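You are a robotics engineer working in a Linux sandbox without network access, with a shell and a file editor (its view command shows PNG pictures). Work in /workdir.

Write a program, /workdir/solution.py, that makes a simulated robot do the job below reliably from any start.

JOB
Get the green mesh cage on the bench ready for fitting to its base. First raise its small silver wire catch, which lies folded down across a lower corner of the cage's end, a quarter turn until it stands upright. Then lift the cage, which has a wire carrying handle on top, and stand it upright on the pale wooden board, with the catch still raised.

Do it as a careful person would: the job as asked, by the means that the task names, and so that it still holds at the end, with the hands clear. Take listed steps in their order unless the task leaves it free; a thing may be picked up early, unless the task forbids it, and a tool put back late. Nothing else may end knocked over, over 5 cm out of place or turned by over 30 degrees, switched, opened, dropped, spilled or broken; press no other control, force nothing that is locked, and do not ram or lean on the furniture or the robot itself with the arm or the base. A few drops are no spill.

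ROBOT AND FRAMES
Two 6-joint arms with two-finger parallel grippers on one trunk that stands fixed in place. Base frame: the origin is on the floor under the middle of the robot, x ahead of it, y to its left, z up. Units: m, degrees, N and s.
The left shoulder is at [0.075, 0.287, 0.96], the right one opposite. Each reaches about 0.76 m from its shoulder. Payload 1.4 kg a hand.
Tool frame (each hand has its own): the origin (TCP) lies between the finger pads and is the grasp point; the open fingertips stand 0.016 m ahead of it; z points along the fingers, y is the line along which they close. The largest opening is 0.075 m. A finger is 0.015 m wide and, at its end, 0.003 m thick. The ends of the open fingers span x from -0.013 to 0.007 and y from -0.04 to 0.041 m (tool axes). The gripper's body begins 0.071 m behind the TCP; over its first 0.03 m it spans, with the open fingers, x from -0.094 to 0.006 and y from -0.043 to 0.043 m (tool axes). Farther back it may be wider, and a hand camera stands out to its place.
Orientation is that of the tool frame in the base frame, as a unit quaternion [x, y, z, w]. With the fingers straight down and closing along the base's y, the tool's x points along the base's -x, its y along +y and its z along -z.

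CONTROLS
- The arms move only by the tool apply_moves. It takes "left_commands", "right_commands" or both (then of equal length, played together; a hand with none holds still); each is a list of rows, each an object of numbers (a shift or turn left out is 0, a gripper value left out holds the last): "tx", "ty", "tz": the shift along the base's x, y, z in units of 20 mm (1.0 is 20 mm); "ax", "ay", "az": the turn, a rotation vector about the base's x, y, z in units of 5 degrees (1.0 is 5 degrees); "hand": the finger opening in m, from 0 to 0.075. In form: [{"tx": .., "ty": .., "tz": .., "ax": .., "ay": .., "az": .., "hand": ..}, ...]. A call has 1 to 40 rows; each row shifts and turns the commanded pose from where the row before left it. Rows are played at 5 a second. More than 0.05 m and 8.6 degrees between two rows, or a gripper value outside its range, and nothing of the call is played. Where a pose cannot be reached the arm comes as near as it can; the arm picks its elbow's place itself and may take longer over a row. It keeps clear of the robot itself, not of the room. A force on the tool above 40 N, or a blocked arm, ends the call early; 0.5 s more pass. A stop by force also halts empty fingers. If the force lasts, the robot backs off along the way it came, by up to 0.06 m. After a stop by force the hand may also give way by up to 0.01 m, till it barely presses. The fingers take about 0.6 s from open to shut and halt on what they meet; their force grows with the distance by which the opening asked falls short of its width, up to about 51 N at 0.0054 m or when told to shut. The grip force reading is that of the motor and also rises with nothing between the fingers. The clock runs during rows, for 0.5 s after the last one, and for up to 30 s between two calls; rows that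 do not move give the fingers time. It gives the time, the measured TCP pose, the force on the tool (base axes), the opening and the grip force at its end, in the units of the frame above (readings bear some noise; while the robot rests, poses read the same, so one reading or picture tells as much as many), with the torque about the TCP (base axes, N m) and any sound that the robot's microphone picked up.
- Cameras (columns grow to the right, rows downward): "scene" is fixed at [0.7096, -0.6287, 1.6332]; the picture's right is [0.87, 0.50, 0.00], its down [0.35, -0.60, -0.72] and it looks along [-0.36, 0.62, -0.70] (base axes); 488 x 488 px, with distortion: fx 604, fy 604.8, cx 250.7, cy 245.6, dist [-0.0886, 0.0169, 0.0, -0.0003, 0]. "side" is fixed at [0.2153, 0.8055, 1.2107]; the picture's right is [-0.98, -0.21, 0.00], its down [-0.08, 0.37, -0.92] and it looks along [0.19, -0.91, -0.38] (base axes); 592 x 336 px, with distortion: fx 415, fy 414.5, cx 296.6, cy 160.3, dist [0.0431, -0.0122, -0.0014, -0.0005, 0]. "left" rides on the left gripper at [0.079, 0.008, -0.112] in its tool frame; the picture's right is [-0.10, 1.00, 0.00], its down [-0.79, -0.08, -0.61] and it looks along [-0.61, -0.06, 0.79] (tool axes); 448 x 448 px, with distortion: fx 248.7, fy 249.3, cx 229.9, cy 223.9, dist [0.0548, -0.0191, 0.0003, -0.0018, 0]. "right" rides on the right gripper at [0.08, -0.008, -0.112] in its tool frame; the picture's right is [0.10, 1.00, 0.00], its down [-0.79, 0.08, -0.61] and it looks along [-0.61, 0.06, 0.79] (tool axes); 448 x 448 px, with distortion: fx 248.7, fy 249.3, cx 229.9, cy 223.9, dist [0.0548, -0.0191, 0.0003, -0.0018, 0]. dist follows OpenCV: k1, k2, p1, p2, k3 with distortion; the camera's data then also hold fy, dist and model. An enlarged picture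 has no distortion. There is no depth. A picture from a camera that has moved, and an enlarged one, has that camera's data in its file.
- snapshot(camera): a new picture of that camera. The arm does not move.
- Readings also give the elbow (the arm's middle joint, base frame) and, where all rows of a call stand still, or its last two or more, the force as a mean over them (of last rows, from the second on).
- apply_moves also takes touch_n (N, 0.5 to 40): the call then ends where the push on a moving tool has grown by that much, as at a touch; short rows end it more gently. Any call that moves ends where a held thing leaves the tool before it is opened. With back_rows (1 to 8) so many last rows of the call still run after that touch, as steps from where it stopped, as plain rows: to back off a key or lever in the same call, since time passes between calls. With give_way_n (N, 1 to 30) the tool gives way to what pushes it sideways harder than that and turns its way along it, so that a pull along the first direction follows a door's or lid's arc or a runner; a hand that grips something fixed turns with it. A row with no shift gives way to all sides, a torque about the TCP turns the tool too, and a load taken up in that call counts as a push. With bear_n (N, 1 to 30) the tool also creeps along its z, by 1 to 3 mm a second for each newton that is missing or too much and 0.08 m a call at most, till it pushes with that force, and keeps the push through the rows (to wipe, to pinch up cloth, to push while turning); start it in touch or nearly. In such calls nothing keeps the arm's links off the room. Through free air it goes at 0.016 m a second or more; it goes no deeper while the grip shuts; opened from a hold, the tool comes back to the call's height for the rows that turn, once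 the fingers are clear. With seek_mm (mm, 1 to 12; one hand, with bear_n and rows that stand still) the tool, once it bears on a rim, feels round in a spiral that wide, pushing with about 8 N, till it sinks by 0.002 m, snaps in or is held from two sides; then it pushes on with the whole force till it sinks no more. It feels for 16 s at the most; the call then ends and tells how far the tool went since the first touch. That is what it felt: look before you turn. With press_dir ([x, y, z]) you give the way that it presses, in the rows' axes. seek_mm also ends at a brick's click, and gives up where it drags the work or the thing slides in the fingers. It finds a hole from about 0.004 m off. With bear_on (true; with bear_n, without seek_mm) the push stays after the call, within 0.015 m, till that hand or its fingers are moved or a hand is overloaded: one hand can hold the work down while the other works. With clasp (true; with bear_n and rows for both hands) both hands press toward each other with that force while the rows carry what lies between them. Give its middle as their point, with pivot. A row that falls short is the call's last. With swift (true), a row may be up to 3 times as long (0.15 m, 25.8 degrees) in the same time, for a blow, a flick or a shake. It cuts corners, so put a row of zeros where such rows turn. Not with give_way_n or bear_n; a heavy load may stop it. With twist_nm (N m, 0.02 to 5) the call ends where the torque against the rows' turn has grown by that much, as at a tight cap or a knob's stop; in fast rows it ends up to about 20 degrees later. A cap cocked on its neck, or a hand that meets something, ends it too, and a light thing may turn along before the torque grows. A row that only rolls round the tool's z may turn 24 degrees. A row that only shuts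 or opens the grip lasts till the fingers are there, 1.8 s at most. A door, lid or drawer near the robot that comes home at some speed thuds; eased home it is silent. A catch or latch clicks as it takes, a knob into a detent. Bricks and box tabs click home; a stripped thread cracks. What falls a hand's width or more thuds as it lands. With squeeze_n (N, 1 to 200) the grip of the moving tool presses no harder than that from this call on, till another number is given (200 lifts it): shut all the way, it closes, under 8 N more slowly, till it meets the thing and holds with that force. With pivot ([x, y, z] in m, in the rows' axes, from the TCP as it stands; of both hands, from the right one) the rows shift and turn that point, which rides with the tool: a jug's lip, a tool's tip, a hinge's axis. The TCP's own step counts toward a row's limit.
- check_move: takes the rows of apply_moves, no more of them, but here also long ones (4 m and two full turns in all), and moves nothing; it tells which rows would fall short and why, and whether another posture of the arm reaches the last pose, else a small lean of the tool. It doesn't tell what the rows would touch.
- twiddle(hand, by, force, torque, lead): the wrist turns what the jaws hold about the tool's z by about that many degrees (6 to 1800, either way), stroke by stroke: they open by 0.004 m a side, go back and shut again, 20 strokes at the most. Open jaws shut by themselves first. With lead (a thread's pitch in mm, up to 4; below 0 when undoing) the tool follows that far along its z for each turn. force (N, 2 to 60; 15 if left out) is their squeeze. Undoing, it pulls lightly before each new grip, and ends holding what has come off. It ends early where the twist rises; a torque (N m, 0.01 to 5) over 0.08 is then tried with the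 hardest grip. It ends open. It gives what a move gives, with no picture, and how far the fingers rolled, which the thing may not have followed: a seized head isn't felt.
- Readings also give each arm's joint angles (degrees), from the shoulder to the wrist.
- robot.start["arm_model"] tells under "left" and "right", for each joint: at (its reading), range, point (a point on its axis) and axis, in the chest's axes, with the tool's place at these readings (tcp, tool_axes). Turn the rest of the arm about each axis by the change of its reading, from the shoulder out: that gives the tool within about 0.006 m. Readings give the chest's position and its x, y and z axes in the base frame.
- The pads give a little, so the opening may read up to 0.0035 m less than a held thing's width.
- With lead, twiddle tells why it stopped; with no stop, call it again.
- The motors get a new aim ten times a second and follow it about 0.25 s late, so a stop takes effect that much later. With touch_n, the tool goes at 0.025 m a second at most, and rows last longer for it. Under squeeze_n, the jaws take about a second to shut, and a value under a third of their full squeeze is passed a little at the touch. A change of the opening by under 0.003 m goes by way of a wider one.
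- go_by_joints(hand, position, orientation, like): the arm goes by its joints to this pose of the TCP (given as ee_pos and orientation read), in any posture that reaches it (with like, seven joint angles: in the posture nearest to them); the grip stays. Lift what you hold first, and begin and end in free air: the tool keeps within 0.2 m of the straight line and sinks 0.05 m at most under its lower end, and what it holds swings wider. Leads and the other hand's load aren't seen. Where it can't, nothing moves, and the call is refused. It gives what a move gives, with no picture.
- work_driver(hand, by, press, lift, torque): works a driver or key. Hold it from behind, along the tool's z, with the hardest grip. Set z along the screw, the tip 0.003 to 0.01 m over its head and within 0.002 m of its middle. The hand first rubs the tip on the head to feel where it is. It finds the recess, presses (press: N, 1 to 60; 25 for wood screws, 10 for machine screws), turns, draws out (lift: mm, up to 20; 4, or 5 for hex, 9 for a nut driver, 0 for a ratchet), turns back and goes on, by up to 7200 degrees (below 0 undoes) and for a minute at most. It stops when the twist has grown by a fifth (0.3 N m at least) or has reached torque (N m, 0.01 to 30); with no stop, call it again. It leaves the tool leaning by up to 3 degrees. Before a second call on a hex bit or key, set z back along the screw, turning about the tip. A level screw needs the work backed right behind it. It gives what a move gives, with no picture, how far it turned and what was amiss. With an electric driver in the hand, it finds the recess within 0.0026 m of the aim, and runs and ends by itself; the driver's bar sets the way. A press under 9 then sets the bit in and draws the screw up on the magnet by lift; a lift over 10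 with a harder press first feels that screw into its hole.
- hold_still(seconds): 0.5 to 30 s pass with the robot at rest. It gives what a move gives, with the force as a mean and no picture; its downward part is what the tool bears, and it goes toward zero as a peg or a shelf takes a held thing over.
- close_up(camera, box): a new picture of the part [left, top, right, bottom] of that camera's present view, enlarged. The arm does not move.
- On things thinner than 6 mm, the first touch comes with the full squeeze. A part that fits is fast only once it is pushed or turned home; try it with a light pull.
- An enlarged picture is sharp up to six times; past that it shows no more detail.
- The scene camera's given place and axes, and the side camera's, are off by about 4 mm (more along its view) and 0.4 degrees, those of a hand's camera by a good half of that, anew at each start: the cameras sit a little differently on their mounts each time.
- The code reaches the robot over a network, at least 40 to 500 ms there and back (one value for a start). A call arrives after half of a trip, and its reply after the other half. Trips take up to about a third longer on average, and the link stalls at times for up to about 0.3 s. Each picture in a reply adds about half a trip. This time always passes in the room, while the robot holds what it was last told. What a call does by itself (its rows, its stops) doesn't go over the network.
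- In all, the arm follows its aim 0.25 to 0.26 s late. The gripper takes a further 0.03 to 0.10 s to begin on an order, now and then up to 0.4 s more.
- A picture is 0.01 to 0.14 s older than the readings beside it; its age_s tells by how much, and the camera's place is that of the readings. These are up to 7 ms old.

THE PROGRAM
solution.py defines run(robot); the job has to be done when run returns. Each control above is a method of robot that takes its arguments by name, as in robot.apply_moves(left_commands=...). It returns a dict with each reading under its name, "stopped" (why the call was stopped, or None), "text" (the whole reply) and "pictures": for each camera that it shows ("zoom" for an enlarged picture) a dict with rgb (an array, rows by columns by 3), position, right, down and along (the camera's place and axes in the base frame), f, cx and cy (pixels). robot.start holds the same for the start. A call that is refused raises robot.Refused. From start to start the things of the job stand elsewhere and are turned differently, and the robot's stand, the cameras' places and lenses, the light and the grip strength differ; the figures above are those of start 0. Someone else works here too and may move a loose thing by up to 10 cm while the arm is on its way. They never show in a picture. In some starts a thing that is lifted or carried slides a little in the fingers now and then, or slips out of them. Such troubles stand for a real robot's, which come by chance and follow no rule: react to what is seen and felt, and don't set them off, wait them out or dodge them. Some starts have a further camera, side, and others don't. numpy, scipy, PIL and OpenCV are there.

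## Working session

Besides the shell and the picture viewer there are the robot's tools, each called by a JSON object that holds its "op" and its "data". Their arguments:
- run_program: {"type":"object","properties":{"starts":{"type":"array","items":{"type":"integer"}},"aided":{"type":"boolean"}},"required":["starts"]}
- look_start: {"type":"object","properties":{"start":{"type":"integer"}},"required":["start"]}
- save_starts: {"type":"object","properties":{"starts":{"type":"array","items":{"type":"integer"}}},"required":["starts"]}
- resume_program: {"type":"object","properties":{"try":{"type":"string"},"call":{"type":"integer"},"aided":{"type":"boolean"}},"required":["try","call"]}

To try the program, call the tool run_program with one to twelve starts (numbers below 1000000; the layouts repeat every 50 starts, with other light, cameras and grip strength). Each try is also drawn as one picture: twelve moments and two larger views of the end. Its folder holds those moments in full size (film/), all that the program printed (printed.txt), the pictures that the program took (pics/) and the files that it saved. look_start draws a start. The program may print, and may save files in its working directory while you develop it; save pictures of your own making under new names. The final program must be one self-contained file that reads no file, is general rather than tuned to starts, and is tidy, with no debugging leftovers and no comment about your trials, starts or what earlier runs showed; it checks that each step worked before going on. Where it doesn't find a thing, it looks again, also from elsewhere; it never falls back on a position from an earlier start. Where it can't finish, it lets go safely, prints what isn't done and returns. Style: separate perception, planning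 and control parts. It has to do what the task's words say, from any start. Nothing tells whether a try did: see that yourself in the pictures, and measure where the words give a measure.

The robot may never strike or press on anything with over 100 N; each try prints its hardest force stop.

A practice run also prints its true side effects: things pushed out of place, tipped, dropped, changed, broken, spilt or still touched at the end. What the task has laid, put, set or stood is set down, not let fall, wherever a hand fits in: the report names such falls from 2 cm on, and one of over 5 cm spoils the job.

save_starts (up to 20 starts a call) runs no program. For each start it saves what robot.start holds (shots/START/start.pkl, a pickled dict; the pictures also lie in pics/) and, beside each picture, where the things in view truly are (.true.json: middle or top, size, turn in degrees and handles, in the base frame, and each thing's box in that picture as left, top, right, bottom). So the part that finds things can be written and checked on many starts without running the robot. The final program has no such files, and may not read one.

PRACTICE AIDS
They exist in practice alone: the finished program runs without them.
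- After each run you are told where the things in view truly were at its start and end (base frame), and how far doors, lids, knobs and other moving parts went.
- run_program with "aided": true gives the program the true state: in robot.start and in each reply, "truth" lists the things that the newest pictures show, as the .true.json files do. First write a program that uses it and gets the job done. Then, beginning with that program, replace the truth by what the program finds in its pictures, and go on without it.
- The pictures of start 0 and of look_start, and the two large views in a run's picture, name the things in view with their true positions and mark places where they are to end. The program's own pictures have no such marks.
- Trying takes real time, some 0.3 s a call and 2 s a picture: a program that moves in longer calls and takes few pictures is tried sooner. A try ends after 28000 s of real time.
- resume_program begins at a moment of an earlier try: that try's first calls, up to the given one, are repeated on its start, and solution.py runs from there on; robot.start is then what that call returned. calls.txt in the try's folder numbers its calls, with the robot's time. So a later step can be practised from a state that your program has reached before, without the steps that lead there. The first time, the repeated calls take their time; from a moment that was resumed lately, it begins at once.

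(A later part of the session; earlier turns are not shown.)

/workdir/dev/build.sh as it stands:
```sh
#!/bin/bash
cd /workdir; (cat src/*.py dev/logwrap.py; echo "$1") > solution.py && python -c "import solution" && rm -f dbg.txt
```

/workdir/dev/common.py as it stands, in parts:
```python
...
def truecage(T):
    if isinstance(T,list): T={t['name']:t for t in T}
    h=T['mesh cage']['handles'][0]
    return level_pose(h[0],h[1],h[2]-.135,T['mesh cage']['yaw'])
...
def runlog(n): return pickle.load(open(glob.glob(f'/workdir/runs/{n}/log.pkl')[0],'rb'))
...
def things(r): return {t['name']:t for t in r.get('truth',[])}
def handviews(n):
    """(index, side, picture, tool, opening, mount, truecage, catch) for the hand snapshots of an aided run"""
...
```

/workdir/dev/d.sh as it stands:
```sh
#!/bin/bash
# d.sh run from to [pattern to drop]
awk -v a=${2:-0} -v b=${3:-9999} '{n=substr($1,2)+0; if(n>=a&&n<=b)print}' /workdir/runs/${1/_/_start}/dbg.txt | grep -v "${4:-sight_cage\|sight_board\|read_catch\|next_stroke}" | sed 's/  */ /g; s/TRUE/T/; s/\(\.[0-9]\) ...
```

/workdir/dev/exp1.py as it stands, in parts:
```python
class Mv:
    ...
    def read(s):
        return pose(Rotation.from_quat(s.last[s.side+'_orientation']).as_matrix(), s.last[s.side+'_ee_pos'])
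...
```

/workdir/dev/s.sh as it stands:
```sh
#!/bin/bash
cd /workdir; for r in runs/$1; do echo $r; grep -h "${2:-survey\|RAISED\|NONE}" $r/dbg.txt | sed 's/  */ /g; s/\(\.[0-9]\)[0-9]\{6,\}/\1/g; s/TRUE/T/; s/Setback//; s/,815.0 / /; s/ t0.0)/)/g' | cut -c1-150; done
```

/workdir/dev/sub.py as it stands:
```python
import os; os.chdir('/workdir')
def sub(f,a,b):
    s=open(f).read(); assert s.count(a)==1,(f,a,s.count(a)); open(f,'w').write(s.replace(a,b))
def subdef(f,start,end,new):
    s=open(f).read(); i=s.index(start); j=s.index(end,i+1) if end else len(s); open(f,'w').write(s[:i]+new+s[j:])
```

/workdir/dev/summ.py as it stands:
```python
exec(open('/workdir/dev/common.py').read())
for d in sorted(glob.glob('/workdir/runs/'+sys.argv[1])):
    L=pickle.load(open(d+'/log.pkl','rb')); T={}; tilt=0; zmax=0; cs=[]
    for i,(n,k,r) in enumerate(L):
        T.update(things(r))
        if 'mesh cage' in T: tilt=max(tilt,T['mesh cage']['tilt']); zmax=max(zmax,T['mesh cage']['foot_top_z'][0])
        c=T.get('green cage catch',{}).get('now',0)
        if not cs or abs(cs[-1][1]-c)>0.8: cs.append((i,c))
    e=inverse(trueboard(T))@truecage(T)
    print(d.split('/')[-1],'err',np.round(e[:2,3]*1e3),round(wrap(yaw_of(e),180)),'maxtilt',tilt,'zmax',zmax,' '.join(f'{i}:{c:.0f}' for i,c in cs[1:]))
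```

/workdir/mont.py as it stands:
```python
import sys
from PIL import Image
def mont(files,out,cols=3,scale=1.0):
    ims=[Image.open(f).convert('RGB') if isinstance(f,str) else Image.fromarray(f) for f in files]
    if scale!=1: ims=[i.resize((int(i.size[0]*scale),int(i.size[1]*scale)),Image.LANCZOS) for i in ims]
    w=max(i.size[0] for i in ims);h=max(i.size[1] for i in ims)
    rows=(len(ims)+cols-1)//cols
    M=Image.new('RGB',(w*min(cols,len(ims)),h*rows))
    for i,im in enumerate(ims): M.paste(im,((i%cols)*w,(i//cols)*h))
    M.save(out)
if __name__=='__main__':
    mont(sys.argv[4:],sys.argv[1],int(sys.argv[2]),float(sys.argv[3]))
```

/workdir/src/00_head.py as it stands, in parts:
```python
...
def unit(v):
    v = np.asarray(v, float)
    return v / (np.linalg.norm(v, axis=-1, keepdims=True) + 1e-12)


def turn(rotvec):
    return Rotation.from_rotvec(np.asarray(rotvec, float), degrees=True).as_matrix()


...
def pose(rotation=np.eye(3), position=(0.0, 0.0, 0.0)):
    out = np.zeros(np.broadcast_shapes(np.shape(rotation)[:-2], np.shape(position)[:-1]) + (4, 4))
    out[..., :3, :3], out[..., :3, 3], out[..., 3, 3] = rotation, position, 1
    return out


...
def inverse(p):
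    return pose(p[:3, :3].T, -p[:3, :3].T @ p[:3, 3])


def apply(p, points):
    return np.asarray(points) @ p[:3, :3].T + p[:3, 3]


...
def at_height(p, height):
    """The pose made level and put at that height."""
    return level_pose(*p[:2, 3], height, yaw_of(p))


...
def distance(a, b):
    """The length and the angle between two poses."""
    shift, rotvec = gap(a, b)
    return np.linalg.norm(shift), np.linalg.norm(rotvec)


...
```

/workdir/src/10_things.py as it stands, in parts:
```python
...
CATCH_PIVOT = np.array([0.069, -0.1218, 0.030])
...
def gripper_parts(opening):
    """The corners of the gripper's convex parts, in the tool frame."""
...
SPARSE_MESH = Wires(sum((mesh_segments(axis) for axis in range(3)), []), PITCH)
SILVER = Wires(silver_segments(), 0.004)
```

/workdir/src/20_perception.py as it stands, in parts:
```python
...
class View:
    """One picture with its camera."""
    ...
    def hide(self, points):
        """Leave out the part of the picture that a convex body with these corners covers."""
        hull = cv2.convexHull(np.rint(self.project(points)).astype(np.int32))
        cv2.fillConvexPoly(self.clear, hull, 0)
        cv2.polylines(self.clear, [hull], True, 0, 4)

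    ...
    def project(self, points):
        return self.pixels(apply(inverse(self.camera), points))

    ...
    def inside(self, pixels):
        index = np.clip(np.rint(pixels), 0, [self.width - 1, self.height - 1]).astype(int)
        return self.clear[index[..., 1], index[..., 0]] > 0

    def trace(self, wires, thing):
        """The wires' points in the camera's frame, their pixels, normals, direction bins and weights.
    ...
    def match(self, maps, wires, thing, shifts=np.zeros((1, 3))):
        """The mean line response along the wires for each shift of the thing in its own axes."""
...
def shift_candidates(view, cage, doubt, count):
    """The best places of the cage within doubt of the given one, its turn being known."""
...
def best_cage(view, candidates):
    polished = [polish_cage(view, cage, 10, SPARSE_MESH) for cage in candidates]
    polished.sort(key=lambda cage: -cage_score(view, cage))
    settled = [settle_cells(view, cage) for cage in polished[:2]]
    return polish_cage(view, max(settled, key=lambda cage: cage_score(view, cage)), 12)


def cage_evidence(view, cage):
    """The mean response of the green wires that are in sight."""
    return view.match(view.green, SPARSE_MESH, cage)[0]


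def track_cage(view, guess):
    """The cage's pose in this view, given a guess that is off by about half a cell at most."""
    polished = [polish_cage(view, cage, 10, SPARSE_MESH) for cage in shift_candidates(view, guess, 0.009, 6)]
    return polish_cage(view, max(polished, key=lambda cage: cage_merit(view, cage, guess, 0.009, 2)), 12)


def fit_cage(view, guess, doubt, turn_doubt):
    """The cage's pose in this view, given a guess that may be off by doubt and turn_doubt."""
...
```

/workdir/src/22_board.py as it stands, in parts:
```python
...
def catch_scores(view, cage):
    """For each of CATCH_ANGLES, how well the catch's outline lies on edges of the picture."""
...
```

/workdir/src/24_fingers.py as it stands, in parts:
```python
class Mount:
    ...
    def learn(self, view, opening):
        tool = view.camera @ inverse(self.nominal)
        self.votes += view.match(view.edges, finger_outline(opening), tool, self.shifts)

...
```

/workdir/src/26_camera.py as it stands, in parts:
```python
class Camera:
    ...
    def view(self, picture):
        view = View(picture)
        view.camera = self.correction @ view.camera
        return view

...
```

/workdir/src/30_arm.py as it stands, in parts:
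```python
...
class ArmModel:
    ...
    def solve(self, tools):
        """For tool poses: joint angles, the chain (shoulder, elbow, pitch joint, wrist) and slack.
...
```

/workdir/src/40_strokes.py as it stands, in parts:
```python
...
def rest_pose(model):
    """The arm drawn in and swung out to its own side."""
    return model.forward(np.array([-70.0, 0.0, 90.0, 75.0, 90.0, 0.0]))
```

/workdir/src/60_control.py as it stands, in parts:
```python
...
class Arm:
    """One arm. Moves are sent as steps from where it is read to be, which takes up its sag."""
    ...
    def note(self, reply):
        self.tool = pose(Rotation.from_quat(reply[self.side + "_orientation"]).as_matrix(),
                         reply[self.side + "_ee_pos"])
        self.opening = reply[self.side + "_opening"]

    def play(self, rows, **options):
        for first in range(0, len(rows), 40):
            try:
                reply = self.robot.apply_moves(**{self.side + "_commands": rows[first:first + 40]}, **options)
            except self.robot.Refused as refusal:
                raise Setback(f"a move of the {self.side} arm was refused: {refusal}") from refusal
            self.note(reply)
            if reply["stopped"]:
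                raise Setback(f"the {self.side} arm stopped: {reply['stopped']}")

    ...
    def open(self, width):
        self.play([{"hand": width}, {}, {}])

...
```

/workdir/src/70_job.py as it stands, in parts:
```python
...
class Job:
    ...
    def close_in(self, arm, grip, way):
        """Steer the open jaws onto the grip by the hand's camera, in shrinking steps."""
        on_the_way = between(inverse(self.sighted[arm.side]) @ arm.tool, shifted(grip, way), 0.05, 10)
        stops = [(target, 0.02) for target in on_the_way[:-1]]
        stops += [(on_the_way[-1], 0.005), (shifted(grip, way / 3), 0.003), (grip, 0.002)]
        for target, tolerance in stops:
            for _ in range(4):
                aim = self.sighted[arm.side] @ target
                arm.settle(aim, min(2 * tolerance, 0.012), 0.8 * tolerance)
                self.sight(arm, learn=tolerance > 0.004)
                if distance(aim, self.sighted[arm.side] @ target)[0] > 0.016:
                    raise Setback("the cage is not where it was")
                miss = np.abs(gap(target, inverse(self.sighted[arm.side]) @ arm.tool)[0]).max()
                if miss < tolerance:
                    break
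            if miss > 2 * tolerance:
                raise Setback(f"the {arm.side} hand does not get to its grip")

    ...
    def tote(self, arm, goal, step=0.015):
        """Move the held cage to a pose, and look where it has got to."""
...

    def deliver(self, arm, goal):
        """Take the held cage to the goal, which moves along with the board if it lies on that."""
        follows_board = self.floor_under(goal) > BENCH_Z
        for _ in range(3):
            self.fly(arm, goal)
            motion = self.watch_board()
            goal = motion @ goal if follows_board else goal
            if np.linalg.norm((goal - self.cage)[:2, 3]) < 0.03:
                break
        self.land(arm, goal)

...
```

```bash
cd /workdir && dev/s.sh '016_start54' 'survey\|board\|tote' | cut -c1-130; dev/d.sh 016_50 20 52 | cut -c1-120; dev/d.sh 016_60 44 52 | cut -c1-120;  dev/d.sh 016_59 100 108 | cut -c1-120
```

```text
runs/016_start54
#7 sight_board scene e0.99 (425,85 y178.3)
#7 survey cage(381,-180,800.0 y177.2) board(425,85 y178.3) angle 0.0 T [0.384, -0.169] z0.8 y177.0 t0 c-0.0
#55 sight_board scene e0.99 (425,85 y178.3)
#55 survey cage(387,-186,799.9 y177.6) board(425,85 y178.3) angle 89.0 T [0.39, -0.175] z0.8 y177.0 t0 c90.0
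#75 tote goal(387,-185,836.0 y177.7) got(377,-190,821.8 y177.9 t2.3) o0.0025 sl39 T [0.384, -0.176] z0.817 y178.0 t2 c90.0
#78 tote goal(377,-190,836.0 y177.9) got(382,-185,844.7 y178.0 t0.8) o0.0025 sl38 T [0.382, -0.177] z0.84 y178.0 t1 c90.0
#81 tote goal(396,-95,831.0 y178.1) got(387,-100,827.3 y178.0 t0.9) o0.0025 sl43 T [0.392, -0.09] z0.825 y178.0 t1 c90.0
#84 tote goal(411,-5,831.0 y178.2) got(414,-2,832.2 y178.6 t0.5) o0.0025 sl41 T [0.417, 0.008] z0.829 y178.0 t0 c90.0
#87 tote goal(425,85,831.0 y178.3) got(424,88,832.0 y178.2 t0.3) o0.0025 sl11 T [0.427, 0.097] z0.828 y178.0 t0 c90.0
#89 sight_board scene e0.91 (425,85 y178.3)
#89 watch_board (425,85 y178.3)
#92 tote goal(425,85,828.0 y178.3) got(423,87,827.4 y178.3 t0.4) o0.0025 sl12 T [0.427, 0.096] z0.823 y178.0 t0 c90.0
#95 tote goal(425,85,822.0 y178.3) got(424,88,818.6 y178.6 t0.3) o0.0025 sl14 T [0.427, 0.097] z0.815 y178.0 t0 c90.0
#98 tote goal(424,88,813.0 y178.6) got(425,89,818.4 y178.5 t0.3) o0.0025 sl15 T [0.429, 0.097] z0.815 y178.0 t0 c90.0
#101 tote goal(425,89,813.0 y178.5) got(427,90,818.5 y178.3 t0.2) o0.0025 sl16 T [0.43, 0.099] z0.815 y178.0 t0 c90.0
#104 tote goal(427,90,813.0 y178.3) got(428,91,818.6 y178.2 t0.3) o0.0025 sl16 T [0.431, 0.099] z0.815 y178.0 t0 c90.0
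#107 tote goal(428,91,813.0 y178.2) got(431,93,818.6 y177.9 t0.3) o0.0025 sl17 T [0.434, 0.101] z0.815 y178.0 t0 c90.0
#115 sight_board scene e0.59 (426,85 y178.3)
#115 survey cage(431,93,818.7 y177.9 t0.3) board(425,85 y178.3) angle 89.0 T [0.434, 0.101] z0.815 y178.0 t0 c90.0
#21 g r e0.41 d1 r0.2 tip[ 43.2 -134.2 29.1] o0.02 sl28 T [0.54, -0.087] z0.8 y-77.0 t0 c-0.0
#23 g r e0.36 d2 r0.3 tip[ 41.4 -133.4 29.6] o0.0014 sl28 T [0.54, -0.088] z0.8 y-77.0 t0 c0.0
#23 feel_catch 0.0
#25 g r e0.33 d3 r2.3 tip[ 52.7 -133.4 53. ] o0.0014 sl24 T [0.548, -0.083] z0.8 y-79.0 t0 c57.6
#25 feel_catch 57.7
#31 g r e0.47 d16 r3.5 tip[ 43.3 -164.2 154.1] o0.0205 sl43 T [0.548, -0.083] z0.8 y-79.0 t0 c57.7
#34 g r e0.48 d2 r0.3 tip[ 31.9 -161.9 139.6] o0.0205 sl42 T [0.548, -0.083] z0.8 y-79.0 t0 c57.7
#34 poise right z[ 0.34 0.77 -0.54] x[ 0.41 -0.64 -0.65]
#36 g r e0.48 d5 r0.1 tip[ 34.4 -152.5 101.2] o0.0205 sl42 T [0.548, -0.083] z0.8 y-79.0 t0 c57.7
#38 g r e0.42 d5 r0.2 tip[ 50.4 -148.3 50.8] o0.0205 sl35 T [0.548, -0.083] z0.8 y-79.0 t0 c57.7
#43 g r e0.47 d0 r0.3 tip[ 54.4 -139.2 52.8] o0.0205 sl37 T [0.548, -0.083] z0.8 y-79.0 t0 c57.7
#47 g r e0.45 d1 r0.1 tip[ 53.5 -132.5 54. ] o0.0205 sl38 T [0.548, -0.083] z0.8 y-79.0 t0 c57.7
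#49 g r e0.43 d1 r0.3 tip[ 54.1 -132.7 53.7] o0.007 sl38 T [0.548, -0.083] z0.8 y-79.0 t0 c58.1
#49 feel_catch 57.7
#51 g r e0.37 d11 r0.8 tip[ 68.7 -133. 58. ] o0.007 sl30 T [0.553, -0.082] z0.8 y-79.0 t1 c90.0
#51 feel_catch 89.0
#45 g r e0.38 d1 r0.1 tip[ 43.5 -132.9 39.5] o0.02 sl18 T [0.379, -0.101] z0.8 y0.0 t0 c21.2
#47 g r e0.47 d2 r0.3 tip[ 42.8 -134. 41.9] o0.007 sl19 T [0.38, -0.101] z0.8 y0.0 t0 c24.5
#47 feel_catch 23.4
#100 g r e0.43 d1 r0.2 tip[ 54.1 -132.4 51.2] o0.0201 sl28 T [0.513, -0.071] z0.8 y-61.0 t0 c53.7
#102 g r e0.45 d0 r0.1 tip[ 54.2 -133.8 50.2] o0.0068 sl27 T [0.513, -0.071] z0.8 y-61.0 t0 c53.8
#102 feel_catch 53.7
#104 g r e0.29 d1 r1.3 tip[ 68.6 -134.4 55.2] o0.0068 sl35 T [0.511, -0.073] z0.8 y-60.0 t1 c90.0
#104 feel_catch 89.5
```

```bash
cd /workdir && cat > /tmp/e.py <<'E'
exec(open('/workdir/dev/sub.py').read())
subdef('src/70_job.py','''        for _ in range(4):
            self.tote(arm, at_height(self.cage, goal[2, 3] - 0.002), 0.003)''','    def deliver(','''        below, heights = at_height(self.cage, goal[2, 3] - 0.002), [np.inf, self.cage[2, 3]]
        for _ in range(4):
            self.tote(arm, below, 0.003)
            heights.append(self.cage[2, 3])
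            if heights[-1] < goal[2, 3] + 0.002 or heights[-3] - heights[-1] < 0.001:
                break

''')
E
python /tmp/e.py; dev/build.sh "
_fc=Camera.find_cage; _n=[0]
def _blind(s,known):
    _n[0]+=1
    return None if s.name in ('scene','side') and _n[0]<=2 else _fc(s,known)
Camera.find_cage=_blind"
```

```text
(no output)
```

{"op": "run_program", "data": {"starts": [61,62,64,66,67,69], "aided": true}}

```text
start 61: the program ran to its end; ended at 242 s after 136 calls; force stops 0; side effects: none; picture: runs/017_start61/film.png
truly, at the start (base frame, m): green cage catch middle [0.363, -0.097, 0.83], turned to -0.0 degrees (shut 0.0, open 90.0); mesh cage middle [0.46, -0.01, 0.869], turned -70.0 degrees; cage base board middle [0.426, 0.318, 0.807], turned 107.0 degrees; green cage flap middle [0.35, -0.046, 0.852], turned to -0.0 degrees (shut 0.0, open 230.0); bottle cap middle [0.689, -0.281, 0.995], turned -70.0 degrees; water bottle middle [0.689, -0.281, 0.899], turned -70.0 degrees
truly, at the end (base frame, m): green cage catch middle [0.528, 0.222, 0.861], turned to 90.0 degrees (shut 0.0, open 90.0); mesh cage middle [0.43, 0.318, 0.884], turned 18.0 degrees; cage base board middle [0.426, 0.318, 0.807], turned 107.0 degrees
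truly, parts that move: green cage catch turns from 0 (shut) to 90 (open) degrees: -0 at the start, -0 to 90 on the way, 90 at the end; green cage flap turns from 0 (shut) to 230 (open) degrees: -0 at the start, -0 to 0.7 on the way, -0 at the end; long-nose pliers handle turns from 0 (shut) to 30 (open) degrees: 0 at the start, 0 to 0 on the way, 0 at the end
The catch is out of reach where the cage stands; turning the cage to face an arm.
Setback: the cage is not where it was.
Done: the catch is raised and the cage is on the board.

start 62: the program ran to its end; ended at 345 s after 198 calls; force stops 0; side effects: none; picture: runs/017_start62/film.png
truly, at the start (base frame, m): green cage catch middle [0.639, -0.173, 0.83], turned to -0.0 degrees (shut 0.0, open 90.0); mesh cage middle [0.54, -0.087, 0.869], turned 27.0 degrees; cage base board middle [0.48, 0.14, 0.807], turned 0.0 degrees; green cage flap middle [0.59, -0.192, 0.852], turned to -0.0 degrees (shut 0.0, open 230.0); bottle cap middle [0.689, -0.331, 0.995], turned -70.0 degrees
truly, at the end (base frame, m): green cage catch middle [0.358, 0.073, 0.861], turned to 90.0 degrees (shut 0.0, open 90.0); mesh cage middle [0.479, 0.138, 0.884], turned -90.0 degrees; cage base board middle [0.48, 0.14, 0.807], turned 0.0 degrees
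truly, parts that move: green cage catch turns from 0 (shut) to 90 (open) degrees: -0 at the start, -0 to 90 on the way, 90 at the end; green cage flap turns from 0 (shut) to 230 (open) degrees: -0 at the start, -0 to 6.3 on the way, -0 at the end; long-nose pliers handle turns from 0 (shut) to 30 (open) degrees: 0 at the start, 0 to 0 on the way, 0 at the end
The catch is out of reach where the cage stands; turning the cage to face an arm.
Setback: the cage has left the fingers.
Done: the catch is raised and the cage is on the board.

start 64: the program ran to its end; ended at 507 s after 246 calls; force stops 0; side effects: none; picture: runs/017_start64/film.png
truly, at the start (base frame, m): green cage catch middle [0.301, -0.16, 0.83], turned to -0.0 degrees (shut 0.0, open 90.0); mesh cage middle [0.431, -0.146, 0.869], turned -106.0 degrees; cage base board middle [0.537, 0.157, 0.807], turned -175.0 degrees; green cage flap middle [0.32, -0.112, 0.852], turned to -0.0 degrees (shut 0.0, open 230.0); bottle cap middle [0.689, -0.281, 0.995], turned -70.0 degrees; water bottle middle [0.689, -0.281, 0.899], turned -70.0 degrees; wire frame middle [0.713, -0.281, 0.808], turned -92.0 degrees; wire frame middle [0.717, -0.28, 0.812], turned -92.0 degrees; wire frame middle [0.713, -0.277, 0.801], turned -91.0 degrees; wire frame middle [0.721, -0.277, 0.81], turned -84.0 degrees; wire frame middle [0.723, -0.272, 0.814], turned -84.0 degrees; wire frame middle [0.718, -0.282, 0.805], turned -91.0 degrees; wire frame middle [0.72, -0.27, 0.803], turned -84.0 degrees; wire frame middle [0.725, -0.278, 0.807], turned -84.0 degrees
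truly, at the end (base frame, m): green cage catch middle [0.423, 0.077, 0.861], turned to 90.0 degrees (shut 0.0, open 90.0); mesh cage middle [0.538, 0.152, 0.884], turned -85.0 degrees; cage base board middle [0.537, 0.157, 0.807], turned -175.0 degrees
truly, parts that move: green cage catch turns from 0 (shut) to 90 (open) degrees: -0 at the start, -0 to 90 on the way, 90 at the end; green cage flap turns from 0 (shut) to 230 (open) degrees: -0 at the start, -0 to 3.9 on the way, 0.6 at the end; long-nose pliers handle turns from 0 (shut) to 30 (open) degrees: 0 at the start, 0 to 0 on the way, 0 at the end
The catch is out of reach where the cage stands; turning the cage to face an arm.
Setback: the handle has slid toward the fingertips.
Done: the catch is raised and the cage is on the board.

start 66: the program ran to its end; ended at 247 s after 136 calls; force stops 0; side effects: none; picture: runs/017_start66/film.png
truly, at the start (base frame, m): green cage catch middle [0.41, -0.08, 0.83], turned to -0.0 degrees (shut 0.0, open 90.0); mesh cage middle [0.505, -0.17, 0.869], turned -155.0 degrees; cage base board middle [0.542, 0.101, 0.807], turned -167.0 degrees; green cage flap middle [0.459, -0.063, 0.852], turned to -0.0 degrees (shut 0.0, open 230.0)
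truly, at the end (base frame, m): green cage catch middle [0.438, 0.006, 0.861], turned to 90.0 degrees (shut 0.0, open 90.0); mesh cage middle [0.54, 0.098, 0.884], turned -76.0 degrees; cage base board middle [0.542, 0.101, 0.807], turned -167.0 degrees
truly, parts that move: green cage catch turns from 0 (shut) to 90 (open) degrees: -0 at the start, -0 to 90 on the way, 90 at the end; green cage flap turns from 0 (shut) to 230 (open) degrees: -0 at the start, -0 to 1 on the way, 0 at the end; long-nose pliers handle turns from 0 (shut) to 30 (open) degrees: 0 at the start, 0 to 0 on the way, 0 at the end
Setback: the cage is not where it was.
Done: the catch is raised and the cage is on the board.

start 67: the program ran to its end; ended at 306 s after 134 calls; force stops 0; side effects: none; picture: runs/017_start67/film.png
truly, at the start (base frame, m): green cage catch middle [0.452, -0.201, 0.83], turned to -0.0 degrees (shut 0.0, open 90.0); mesh cage middle [0.526, -0.093, 0.869], turned -56.0 degrees; cage base board middle [0.524, 0.147, 0.807], turned -180.0 degrees; green cage flap middle [0.428, -0.154, 0.852], turned to -0.0 degrees (shut 0.0, open 230.0)
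truly, at the end (base frame, m): green cage catch middle [0.401, 0.078, 0.861], turned to 90.0 degrees (shut 0.0, open 90.0); mesh cage middle [0.522, 0.143, 0.884], turned -90.0 degrees; cage base board middle [0.524, 0.147, 0.807], turned -180.0 degrees
truly, parts that move: green cage catch turns from 0 (shut) to 90 (open) degrees: -0 at the start, -0 to 90 on the way, 90 at the end; green cage flap turns from 0 (shut) to 230 (open) degrees: -0 at the start, -0 to 0.4 on the way, -0 at the end; long-nose pliers handle turns from 0 (shut) to 30 (open) degrees: 0 at the start, 0 to 0 on the way, 0 at the end
Done: the catch is raised and the cage is on the board.

start 69: the program ran to its end; ended at 783 s after 370 calls; force stops 0; side effects: none; picture: runs/017_start69/film.png
truly, at the start (base frame, m): green cage catch middle [0.299, -0.228, 0.83], turned to -0.0 degrees (shut 0.0, open 90.0); mesh cage middle [0.421, -0.182, 0.869], turned -91.0 degrees; cage base board middle [0.425, 0.138, 0.807], turned -164.0 degrees; green cage flap middle [0.305, -0.176, 0.852], turned to -0.0 degrees (shut 0.0, open 230.0); bottle cap middle [0.689, -0.331, 0.995], turned -70.0 degrees; water bottle middle [0.689, -0.331, 0.899], turned -70.0 degrees; wire frame middle [0.713, -0.331, 0.808], turned -92.0 degrees; wire frame middle [0.717, -0.33, 0.812], turned -92.0 degrees; wire frame middle [0.713, -0.327, 0.801], turned -91.0 degrees; wire frame middle [0.721, -0.327, 0.81], turned -84.0 degrees; wire frame middle [0.723, -0.322, 0.814], turned -84.0 degrees; wire frame middle [0.718, -0.332, 0.805], turned -91.0 degrees; wire frame middle [0.72, -0.32, 0.803], turned -84.0 degrees; wire frame middle [0.725, -0.328, 0.807], turned -84.0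 degrees
truly, at the end (base frame, m): green cage catch middle [0.373, -0.003, 0.846], turned to 89.5 degrees (shut 0.0, open 90.0); mesh cage middle [0.449, -0.117, 0.869], turned -174.0 degrees; cage base board middle [0.425, 0.138, 0.807], turned -164.0 degrees
truly, parts that move: green cage catch turns from 0 (shut) to 90 (open) degrees: -0 at the start, -0 to 90 on the way, 89.5 at the end; green cage flap turns from 0 (shut) to 230 (open) degrees: -0 at the start, -0 to 1.1 on the way, 0 at the end; long-nose pliers handle turns from 0 (shut) to 30 (open) degrees: 0 at the start, 0 to 0 on the way, 0 at the end
The catch is out of reach where the cage stands; turning the cage to face an arm.
Setback: the cage is not where it was.
The catch is out of reach where the cage stands; turning the cage to face an arm.
Setback: the catch is out of reach.
Not done: the catch is not raised; the cage does not stand on the board.
```

```bash
cd /workdir && python dev/summ.py '017*' | cut -c1-200; for s in 61 62 64 66 67; do dev/s.sh 017_start$s survey | sed -n '2p;$p'; done; dev/s.sh 017_start69 'survey\|RAISED\|NONE\|_catch\|next_stroke\|poise' | cut -c1-125 | head -60
```

```text
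017_start61 err [0. 1.] 1 maxtilt 1 zmax 0.834 40:52 62:90
017_start62 err [-1.  1.] 0 maxtilt 8 zmax 0.839 76:55 91:57 93:90
017_start64 err [-1. -3.] 0 maxtilt 6 zmax 0.844 94:60 118:61 120:90
017_start66 err [1. 1.] 1 maxtilt 2 zmax 0.84 30:51 60:49 62:86 64:90
017_start67 err [0. 0.] 0 maxtilt 3 zmax 0.832 34:55 53:54 55:90
017_start69 err [-255.   44.] 80 maxtilt 2 zmax 0.844 148:50 173:52 175:90
#9 survey cage(463,-8,800.0 y-71.4) board(433,317 y16.5) angle 0.0 T [0.461, -0.006] z0.8 y-70.0 t0 c-0.0
#136 survey cage(428,321,814.5 y17.6 t0.1) board(429,320 y17.3) angle 89.0 T [0.426, 0.319] z0.815 y18.0 t0 c90.0
#13 survey cage(535,-92,800.0 y27.5) board(477,135 y90.3) angle 0.0 T [0.536, -0.087] z0.8 y27.0 t0 c-0.0
#198 survey cage(488,142,815.4 y-90.4 t0.1) board(487,141 y89.7) angle 89.4 T [0.481, 0.141] z0.815 y-90.0 t0 c90.0
#25 survey cage(436,-146,800.0 y-105.2) board(538,156 y95.2) angle 0.0 T [0.434, -0.143] z0.8 y-106.0 t0 c-0.0
#246 survey cage(540,149,816.5 y-85.4 t0.1) board(537,150 y94.5) angle 88.4 T [0.54, 0.156] z0.815 y-85.0 t0 c90.0
#13 survey cage(508,-170,800.0 y-154.2) board(536,102 y104.3) angle 0.0 T [0.509, -0.17] z0.8 y-155.0 t0 c-0.0
#136 survey cage(540,98,813.8 y-76.1) board(541,97 y103.5) angle 88.0 T [0.541, 0.102] z0.815 y-76.0 t0 c90.0
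#18 survey cage(528,-77,800.0 y-52.3) board(508,159 y94.3) angle 0.0 T [0.526, -0.089] z0.8 y-56.0 t0 c-0.0
#134 survey cage(526,143,815.3 y-89.5 t0.1) board(525,143 y90.5) angle 90.0 T [0.524, 0.147] z0.815 y-90.0 t0 c90.0
runs/017_start69
#18 read_catch [] -> 0.0
#18 survey cage(423,-180,800.0 y-92.1) board(432,136 y104.7) angle 0.0 T [0.423, -0.178] z0.8 y-91.0 t0 c-0.0
#18 next_stroke None
#22 poise RAISED ('the cage is not where it was') T [0.461, -0.123] z0.8 y-83.0 t0 c-0.0
#24 carry RAISED ('the cage is not where it was') T [0.461, -0.123] z0.8 y-83.0 t0 c-0.0
#35 read_catch [(0.0, 0.4, 0.28), (2.5, 0.24, 0.17)] -> 0.0
#35 survey cage(459,-124,800.0 y-82.7) board(422,137 y106.2) angle 0.0 T [0.461, -0.123] z0.8 y-83.0 t0 c-0.0
#35 next_stroke None
#39 poise left z[ 0.14 0.83 -0.54] x[ 0.21 -0.56 -0.8 ]
#111 read_catch [(40.0, 0.18, 0.11)] -> 40.0
#111 survey cage(464,-148,799.9 y7.3 t0.2) board(422,137 y106.2) angle 40.0 T [0.463, -0.122] z0.8 y-173.0 t0 c-0.0
#111 next_stroke ('right', -103, 63, 92)
#111 next_stroke ('right', -103, 63, 92)
#114 poise right z[ 0.79 0.45 -0.4 ] x[-0.4 0.89 0.21]
#114 read_catch [(17.5, 0.29, 0.28)] -> 17.5
#114 next_stroke ('right', -76, 63, 52)
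#117 poise right z[ 0.76 0.45 -0.47] x[-0.39 0.89 0.24]
#117 read_catch [(0.0, 0.28, 0.19)] -> 0.0
#117 next_stroke None
#129 read_catch [(0.0, 0.27, 0.21)] -> 0.0
#129 survey cage(461,-123,799.7 y-172.7 t0.1) board(422,137 y106.2) angle 0.0 T [0.463, -0.122] z0.8 y-173.0 t0 c-0.0
#129 next_stroke ('left', 0, 40, 51)
#129 next_stroke ('left', 0, 40, 51)
#132 poise left z[ 0. 0.77 -0.64] x[ 0. -0.64 -0.77]
#132 read_catch [(0.0, 0.53, 0.27)] -> 0.0
#132 next_stroke ('left', 0, 40, 51)
#147 feel_catch 0.0
#149 feel_catch 50.6
#151 next_stroke ('left', -90, 33, 92)
#154 poise left z[ 0.35 0.84 -0.42] x[ 0.53 -0.54 -0.65]
#154 read_catch [(50.0, 0.49, 0.2)] -> 50.6
#154 next_stroke ('left', -90, 33, 92)
#174 feel_catch 51.6
#176 feel_catch 89.0
#190 read_catch [(60.0, 0.3, 0.25)] -> 60.0
#190 survey cage(452,-119,799.9 y-174.1) board(422,137 y106.3) angle 60.0 T [0.453, -0.119] z0.8 y-174.0 t0 c89.5
#190 next_stroke ('left', -90, 33, 92)
#190 next_stroke ('left', -90, 33, 92)
#193 poise left z[ 0.27 0.84 -0.47] x[ 0.42 -0.54 -0.73]
#193 read_catch [(87.5, 0.51, 0.24)] -> 87.5
#205 read_catch [(60.0, 0.3, 0.25)] -> 60.0
#205 survey cage(451,-119,799.9 y-174.1) board(422,137 y106.3) angle 60.0 T [0.453, -0.119] z0.8 y-174.0 t0 c89.5
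#205 next_stroke ('left', -90, 33, 92)
#205 next_stroke ('left', -90, 33, 92)
#208 poise left z[ 0.27 0.84 -0.47] x[ 0.42 -0.54 -0.73]
#208 read_catch [(90.0, 0.55, 0.23)] -> 90.0
#220 read_catch [(60.0, 0.3, 0.25)] -> 60.0
#220 survey cage(451,-119,799.9 y-174.1) board(422,137 y106.3) angle 60.0 T [0.453, -0.119] z0.8 y-174.0 t0 c89.5
#220 next_stroke ('left', -90, 33, 92)
#220 next_stroke ('left', -90, 33, 92)
#223 poise left z[ 0.27 0.84 -0.47] x[ 0.42 -0.54 -0.73]
#223 read_catch [(87.5, 0.49, 0.24)] -> 87.5
#235 read_catch [(60.0, 0.3, 0.25)] -> 60.0
#235 survey cage(451,-119,799.9 y-174.1) board(422,137 y106.3) angle 60.0 T [0.453, -0.119] z0.8 y-174.0 t0 c89.5
#235 next_stroke ('left', -90, 33, 92)
#235 next_stroke ('left', -90, 33, 92)
#238 poise left z[ 0.27 0.84 -0.47] x[ 0.42 -0.54 -0.73]
#238 read_catch [(90.0, 0.48, 0.25)] -> 90.0
#250 read_catch [(60.0, 0.3, 0.25)] -> 60.0
```

```bash
cd /workdir && dev/d.sh 017_69 99 111 xx | cut -c1-100; dev/d.sh 017_69 178 190 xx | cut -c1-100; sed -n '178,192p' runs/017_start69/calls.txt | cut -c1-100; cat dev/v.py
```

```text
#99 carry (459,-124,800.0 y-172.7 t0.0) T [0.463, -0.122] z0.8 y-173.0 t0 c-0.0
#103 sight_cage scene e0.35 d1 r0.2
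#106 sight_board scene e0.74 (422,137,815.0 y105.8 t0.0)
#108 sight_board side e0.84 (422,137,815.0 y106.2 t0.0)
#110 sight_cage side e0.43 d14 r0.3
#111 read_catch [(40.0, 0.18, 0.11)] -> 40.0
#111 survey cage(464,-148,799.9 y7.3 t0.2) board(422,137,815.0 y106.2 t0.0) angle 40.0 T [0.463, -0.
#111 next_stroke ('right', -103, 63, 92)
#111 next_stroke ('right', -103, 63, 92)
#182 sight_cage scene e0.34 d2 r0.3
#185 sight_board scene e0.76 (422,137,815.0 y106.0 t0.0)
#187 sight_board side e0.84 (422,137,815.0 y106.3 t0.0)
#189 sight_cage side e0.43 d15 r0.3
#190 read_catch [(60.0, 0.3, 0.25)] -> 60.0
#190 survey cage(452,-119,799.9 y-174.1 t0.0) board(422,137,815.0 y106.3 t0.0) angle 60.0 T [0.453, 
#190 next_stroke ('left', -90, 33, 92)
#190 next_stroke ('left', -90, 33, 92)
178 352.0 s apply_moves
179 354.1 s apply_moves
180 359.2 s apply_moves
181 359.4 s snapshot
182 362.6 s close_up
183 367.3 s close_up
184 368.2 s snapshot
185 369.8 s close_up
186 370.2 s snapshot
187 371.4 s close_up
188 371.8 s snapshot
189 374.6 s close_up
190 377.4 s close_up
191 379.2 s apply_moves
192 384.1 s apply_moves
exec(open('/workdir/dev/common.py').read())
ims=[]
for a in sys.argv[1:]:
    r,idx=a.split(':'); L=runlog(r.replace('_','_start'))
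    for i in idx.split(','):
        i=int(i)
        while not L[i][2].get('pictures'): i-=1
        im=list(L[i][2]['pictures'].values())[0]['rgb'].copy(); cv2.putText(im,f'{r}:{i}',(3,14),0,0.5,(255,255,0),1); ims.append(im)
mont(ims,'/tmp/a.png',4 if len(ims)>6 or len(ims)==4 else 3)
```

```bash
cd /workdir && python dev/v.py 017_69:102,103,111,183,189,190
```

```text
(no output)
```

View /tmp/a.png

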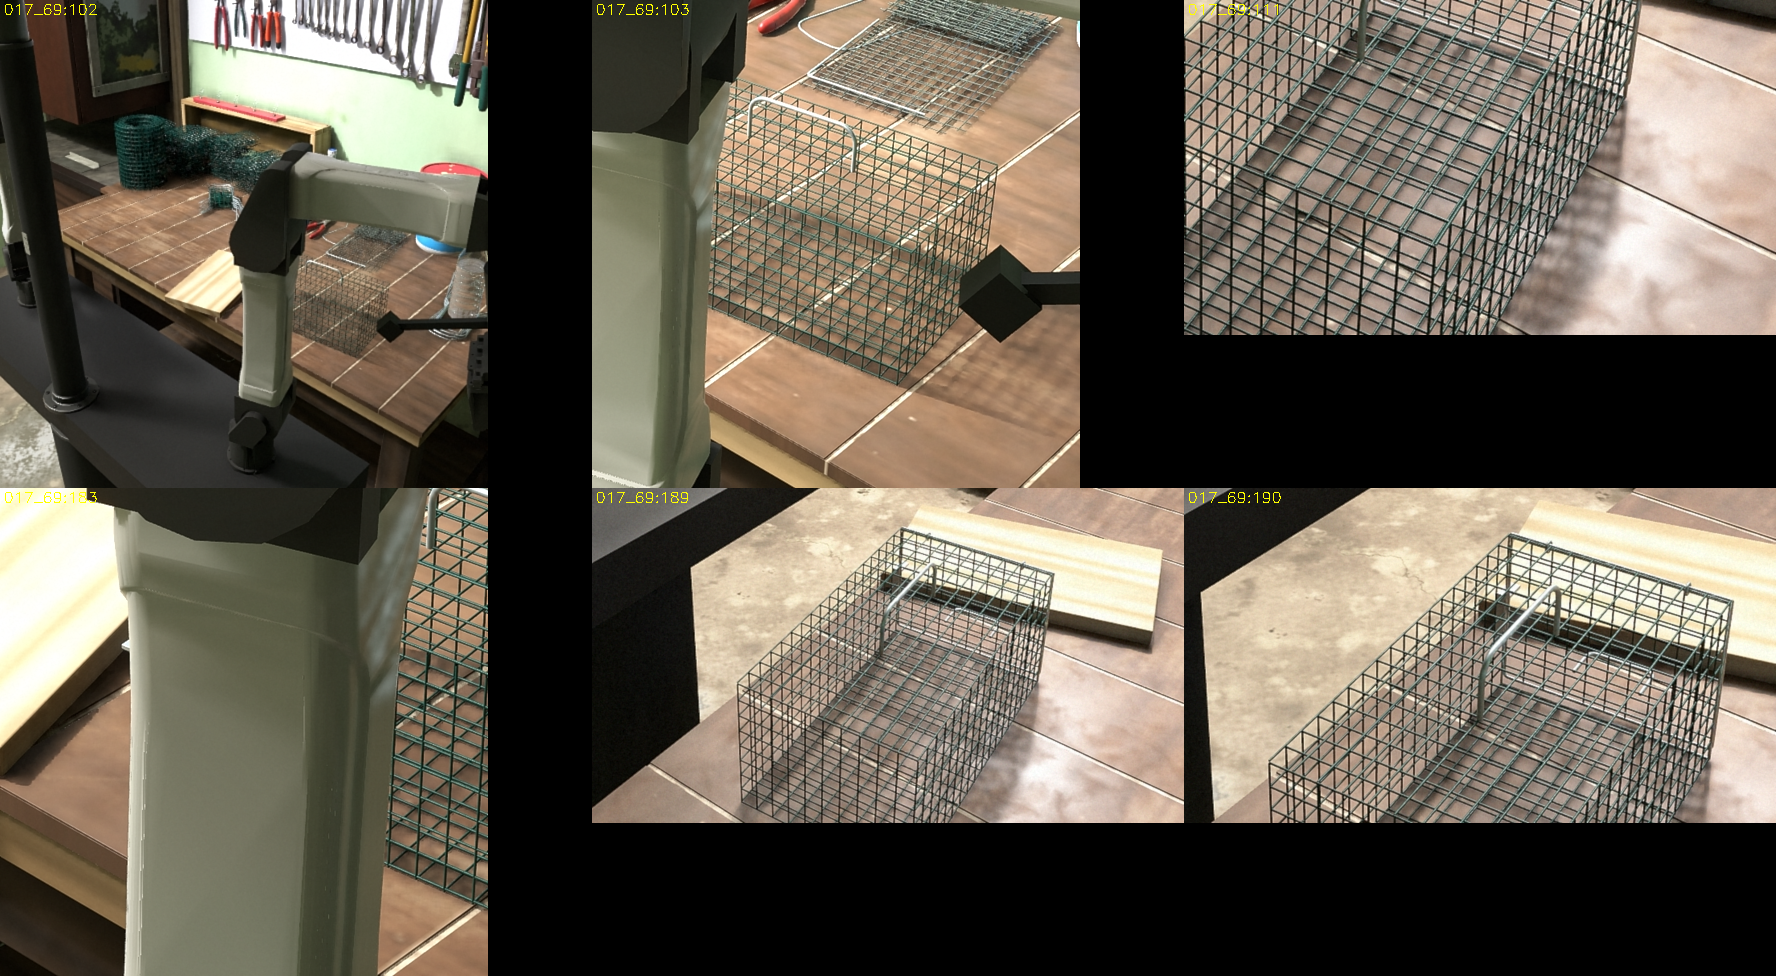

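```bash
cd /workdir && cat > /tmp/e.py <<'E'
exec(open('/workdir/dev/sub.py').read())
sub('src/60_control.py','''    def play(self''','''    def bodies(self):
        """The corners of convex bodies that cover the arm as it stands."""
        ball = 0.045 * unit(list(itertools.product((-1, 0, 1), repeat=3)))
        shoulder, elbow, pitch_joint, wrist = self.model.solve(self.tool)[1]
        forearm = pitch_joint - elbow
        crook = elbow + 0.06 * unit(np.cross(forearm, np.cross(elbow - shoulder, forearm)))
        links = [np.vstack([joint + ball for joint in link])
                 for link in ((shoulder, elbow), (elbow, crook, pitch_joint), (pitch_joint, wrist))]
        camera = (self.tool @ self.mount.pose)[:3, 3] + ball / 2
        return links + [camera] + [apply(self.tool, part) for part in gripper_parts(self.opening)]

    def play(self''')
E
python /tmp/e.py; cat >> dev/common.py <<'E'
class _FakeRobot:
    def __init__(s,start): s.start=start
def fixedviews(n):
    """(index, name, call, masked view, truecage, catch, resting)"""
    L=runlog(n); A={s:Arm(_FakeRobot(L[0][2]),s) for s in ('left','right')}; TC=None; th=0
    for i,(nm,k,r) in enumerate(L):
        if nm=='apply_moves':
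            for a in A.values(): a.note(r)
        T=things(r)
        if 'mesh cage' in T: TC=truecage(T)
        if 'green cage catch' in T: th=T['green cage catch']['now']
        if nm in('snapshot','close_up') and k['camera'] in('scene','side'):
            def mk(r=r,B=[b for a in A.values() for b in a.bodies()]):
                v=View(list(r['pictures'].values())[0])
                for b in B: v.hide(b)
                return v
            yield i,k['camera'],nm,mk,TC,th,all(distance(a.tool,rest_pose(a.model))[0]<.04 for a in A.values())
E
cat > /tmp/t.py <<'E'
exec(open('/workdir/dev/common.py').read())
ims=[]
for n,idx in (('017_start69',(102,103,60,61,62,63)),('015_start16',(80,81,82,83)),('016_start65',(50,51,52))):
    for i,c,nm,mk,TC,th,rest in fixedviews(n):
        if i in idx:
            v=mk(); im=v.rgb.copy(); im[cv2.Canny(v.clear*255,50,100)>0]=(255,0,255); ims.append(cv2.resize(im,None,fx=.75,fy=.75,interpolation=cv2.INTER_AREA))
mont(ims[:8],'/tmp/a.png',4)
E
python /tmp/t.py
```

```text
(no output)
```

View /tmp/a.png

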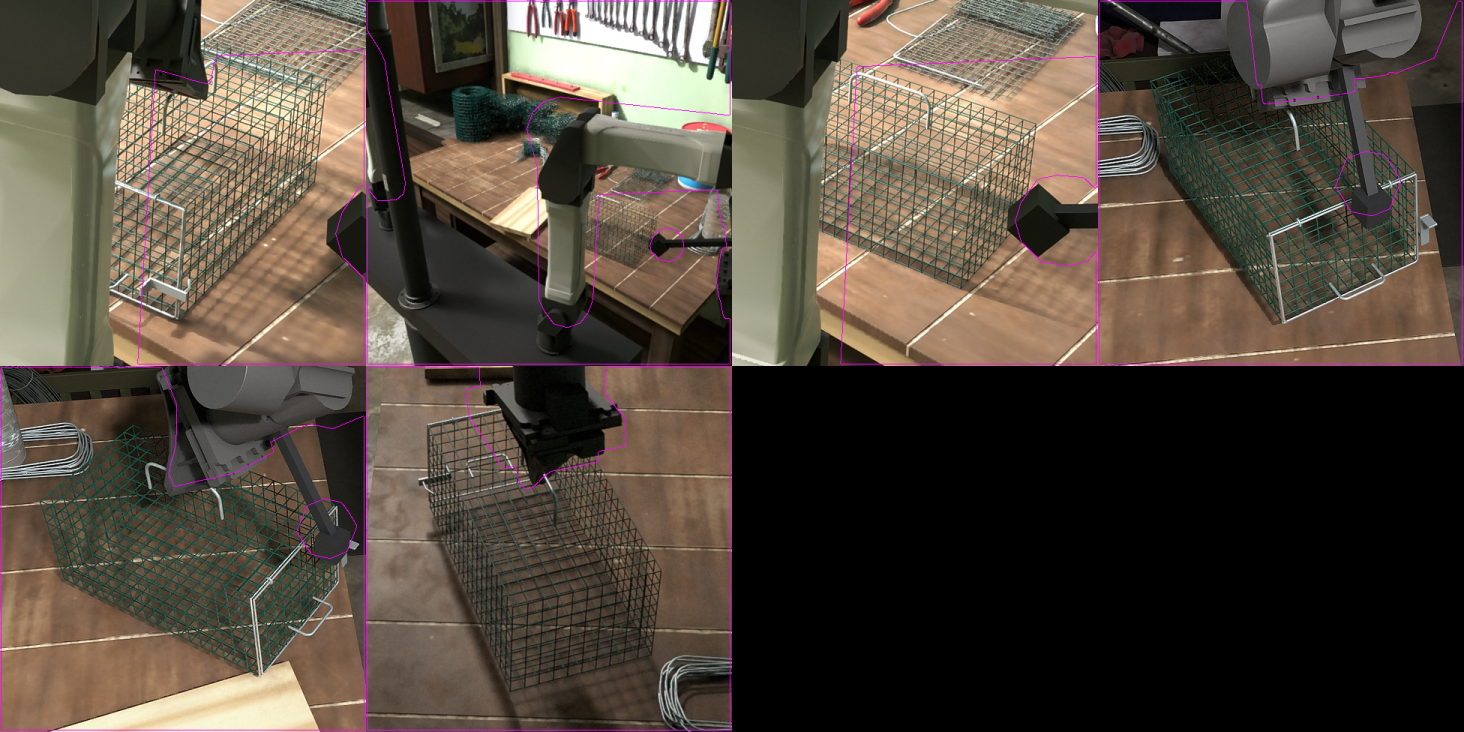

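```bash
cd /workdir && sed -i 's/ball = 0.045 \* unit/ball = 0.036 * unit/' src/60_control.py && cat > dev/t_ends.py <<'E'
exec(open('/workdir/dev/common.py').read())
import re
from multiprocessing import Pool
cv2.setNumThreads(1)
def parts(v,c): return np.array([cage_evidence(v,c),v.match(v.silver,SILVER,c)[0],catch_scores(v,c).max()])
def one(d):
    n=d.split('/')[-1]; txt=open(d+'/dbg.txt').read(); S={int(x) for x in re.findall(r'#(\d+) sight_cage',txt)}; out=[]; last=None
    for i,cam,nm,mk,TC,th,rest in fixedviews(n):
        if not rest or nm!='close_up': continue
        if i in S:
            v=mk(); c=fit_cage(v,TC,.02,4); o=best_cage(v,shift_candidates(v,c@pose(turn(Z*180)),.006,2)); last=(i,c)
            _,px,_,_,w=v.trace(SPARSE_MESH,c)
            out.append(('end',n,i,cam,parts(v,c),parts(v,o),w[v.inside(px)].sum()/w.sum(),apply(inverse(c),v.camera[:3,3]),(inverse(TC)@c)[:3,3]))
        elif last and last[0]==i-1:
            v=mk(); c=track_cage(v,last[1])
            out.append(('catch',n,i,cam,catch_scores(v,c),th,cage_evidence(v,c),apply(inverse(c),v.camera[:3,3]),bool(v.inside(v.project(apply(c,CATCH_PIVOT))))))
    P={int(x) for x in re.findall(r'#(\d+) poise (?:left|right)',txt)}
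    for i,s,p,tool,op,M,TC,th in handviews(n):
        if i in P:
            M.learn(View(p),op); v=M.view(p,tool,op); c=fit_cage(v,TC,.03,7); o=best_cage(v,shift_candidates(v,c@pose(turn(Z*180)),.006,2))
            out.append(('hand',n,i,s,parts(v,c),parts(v,o),catch_scores(v,c),th,apply(inverse(c),tool[:3,3])))
    return out
with Pool(2) as p: R=sum(p.map(one,sorted(glob.glob('/workdir/runs/01[34567]*')),1),[])
pickle.dump(R,open('/workdir/dev/ends.pkl','wb')); print(len(R))
E
OMP_NUM_THREADS=1 timeout 1500 python dev/t_ends.py
```

```text
Still running in the background as job /tmp/bash_jobs.1000/98bfed1bc196 (pid 4949).
```

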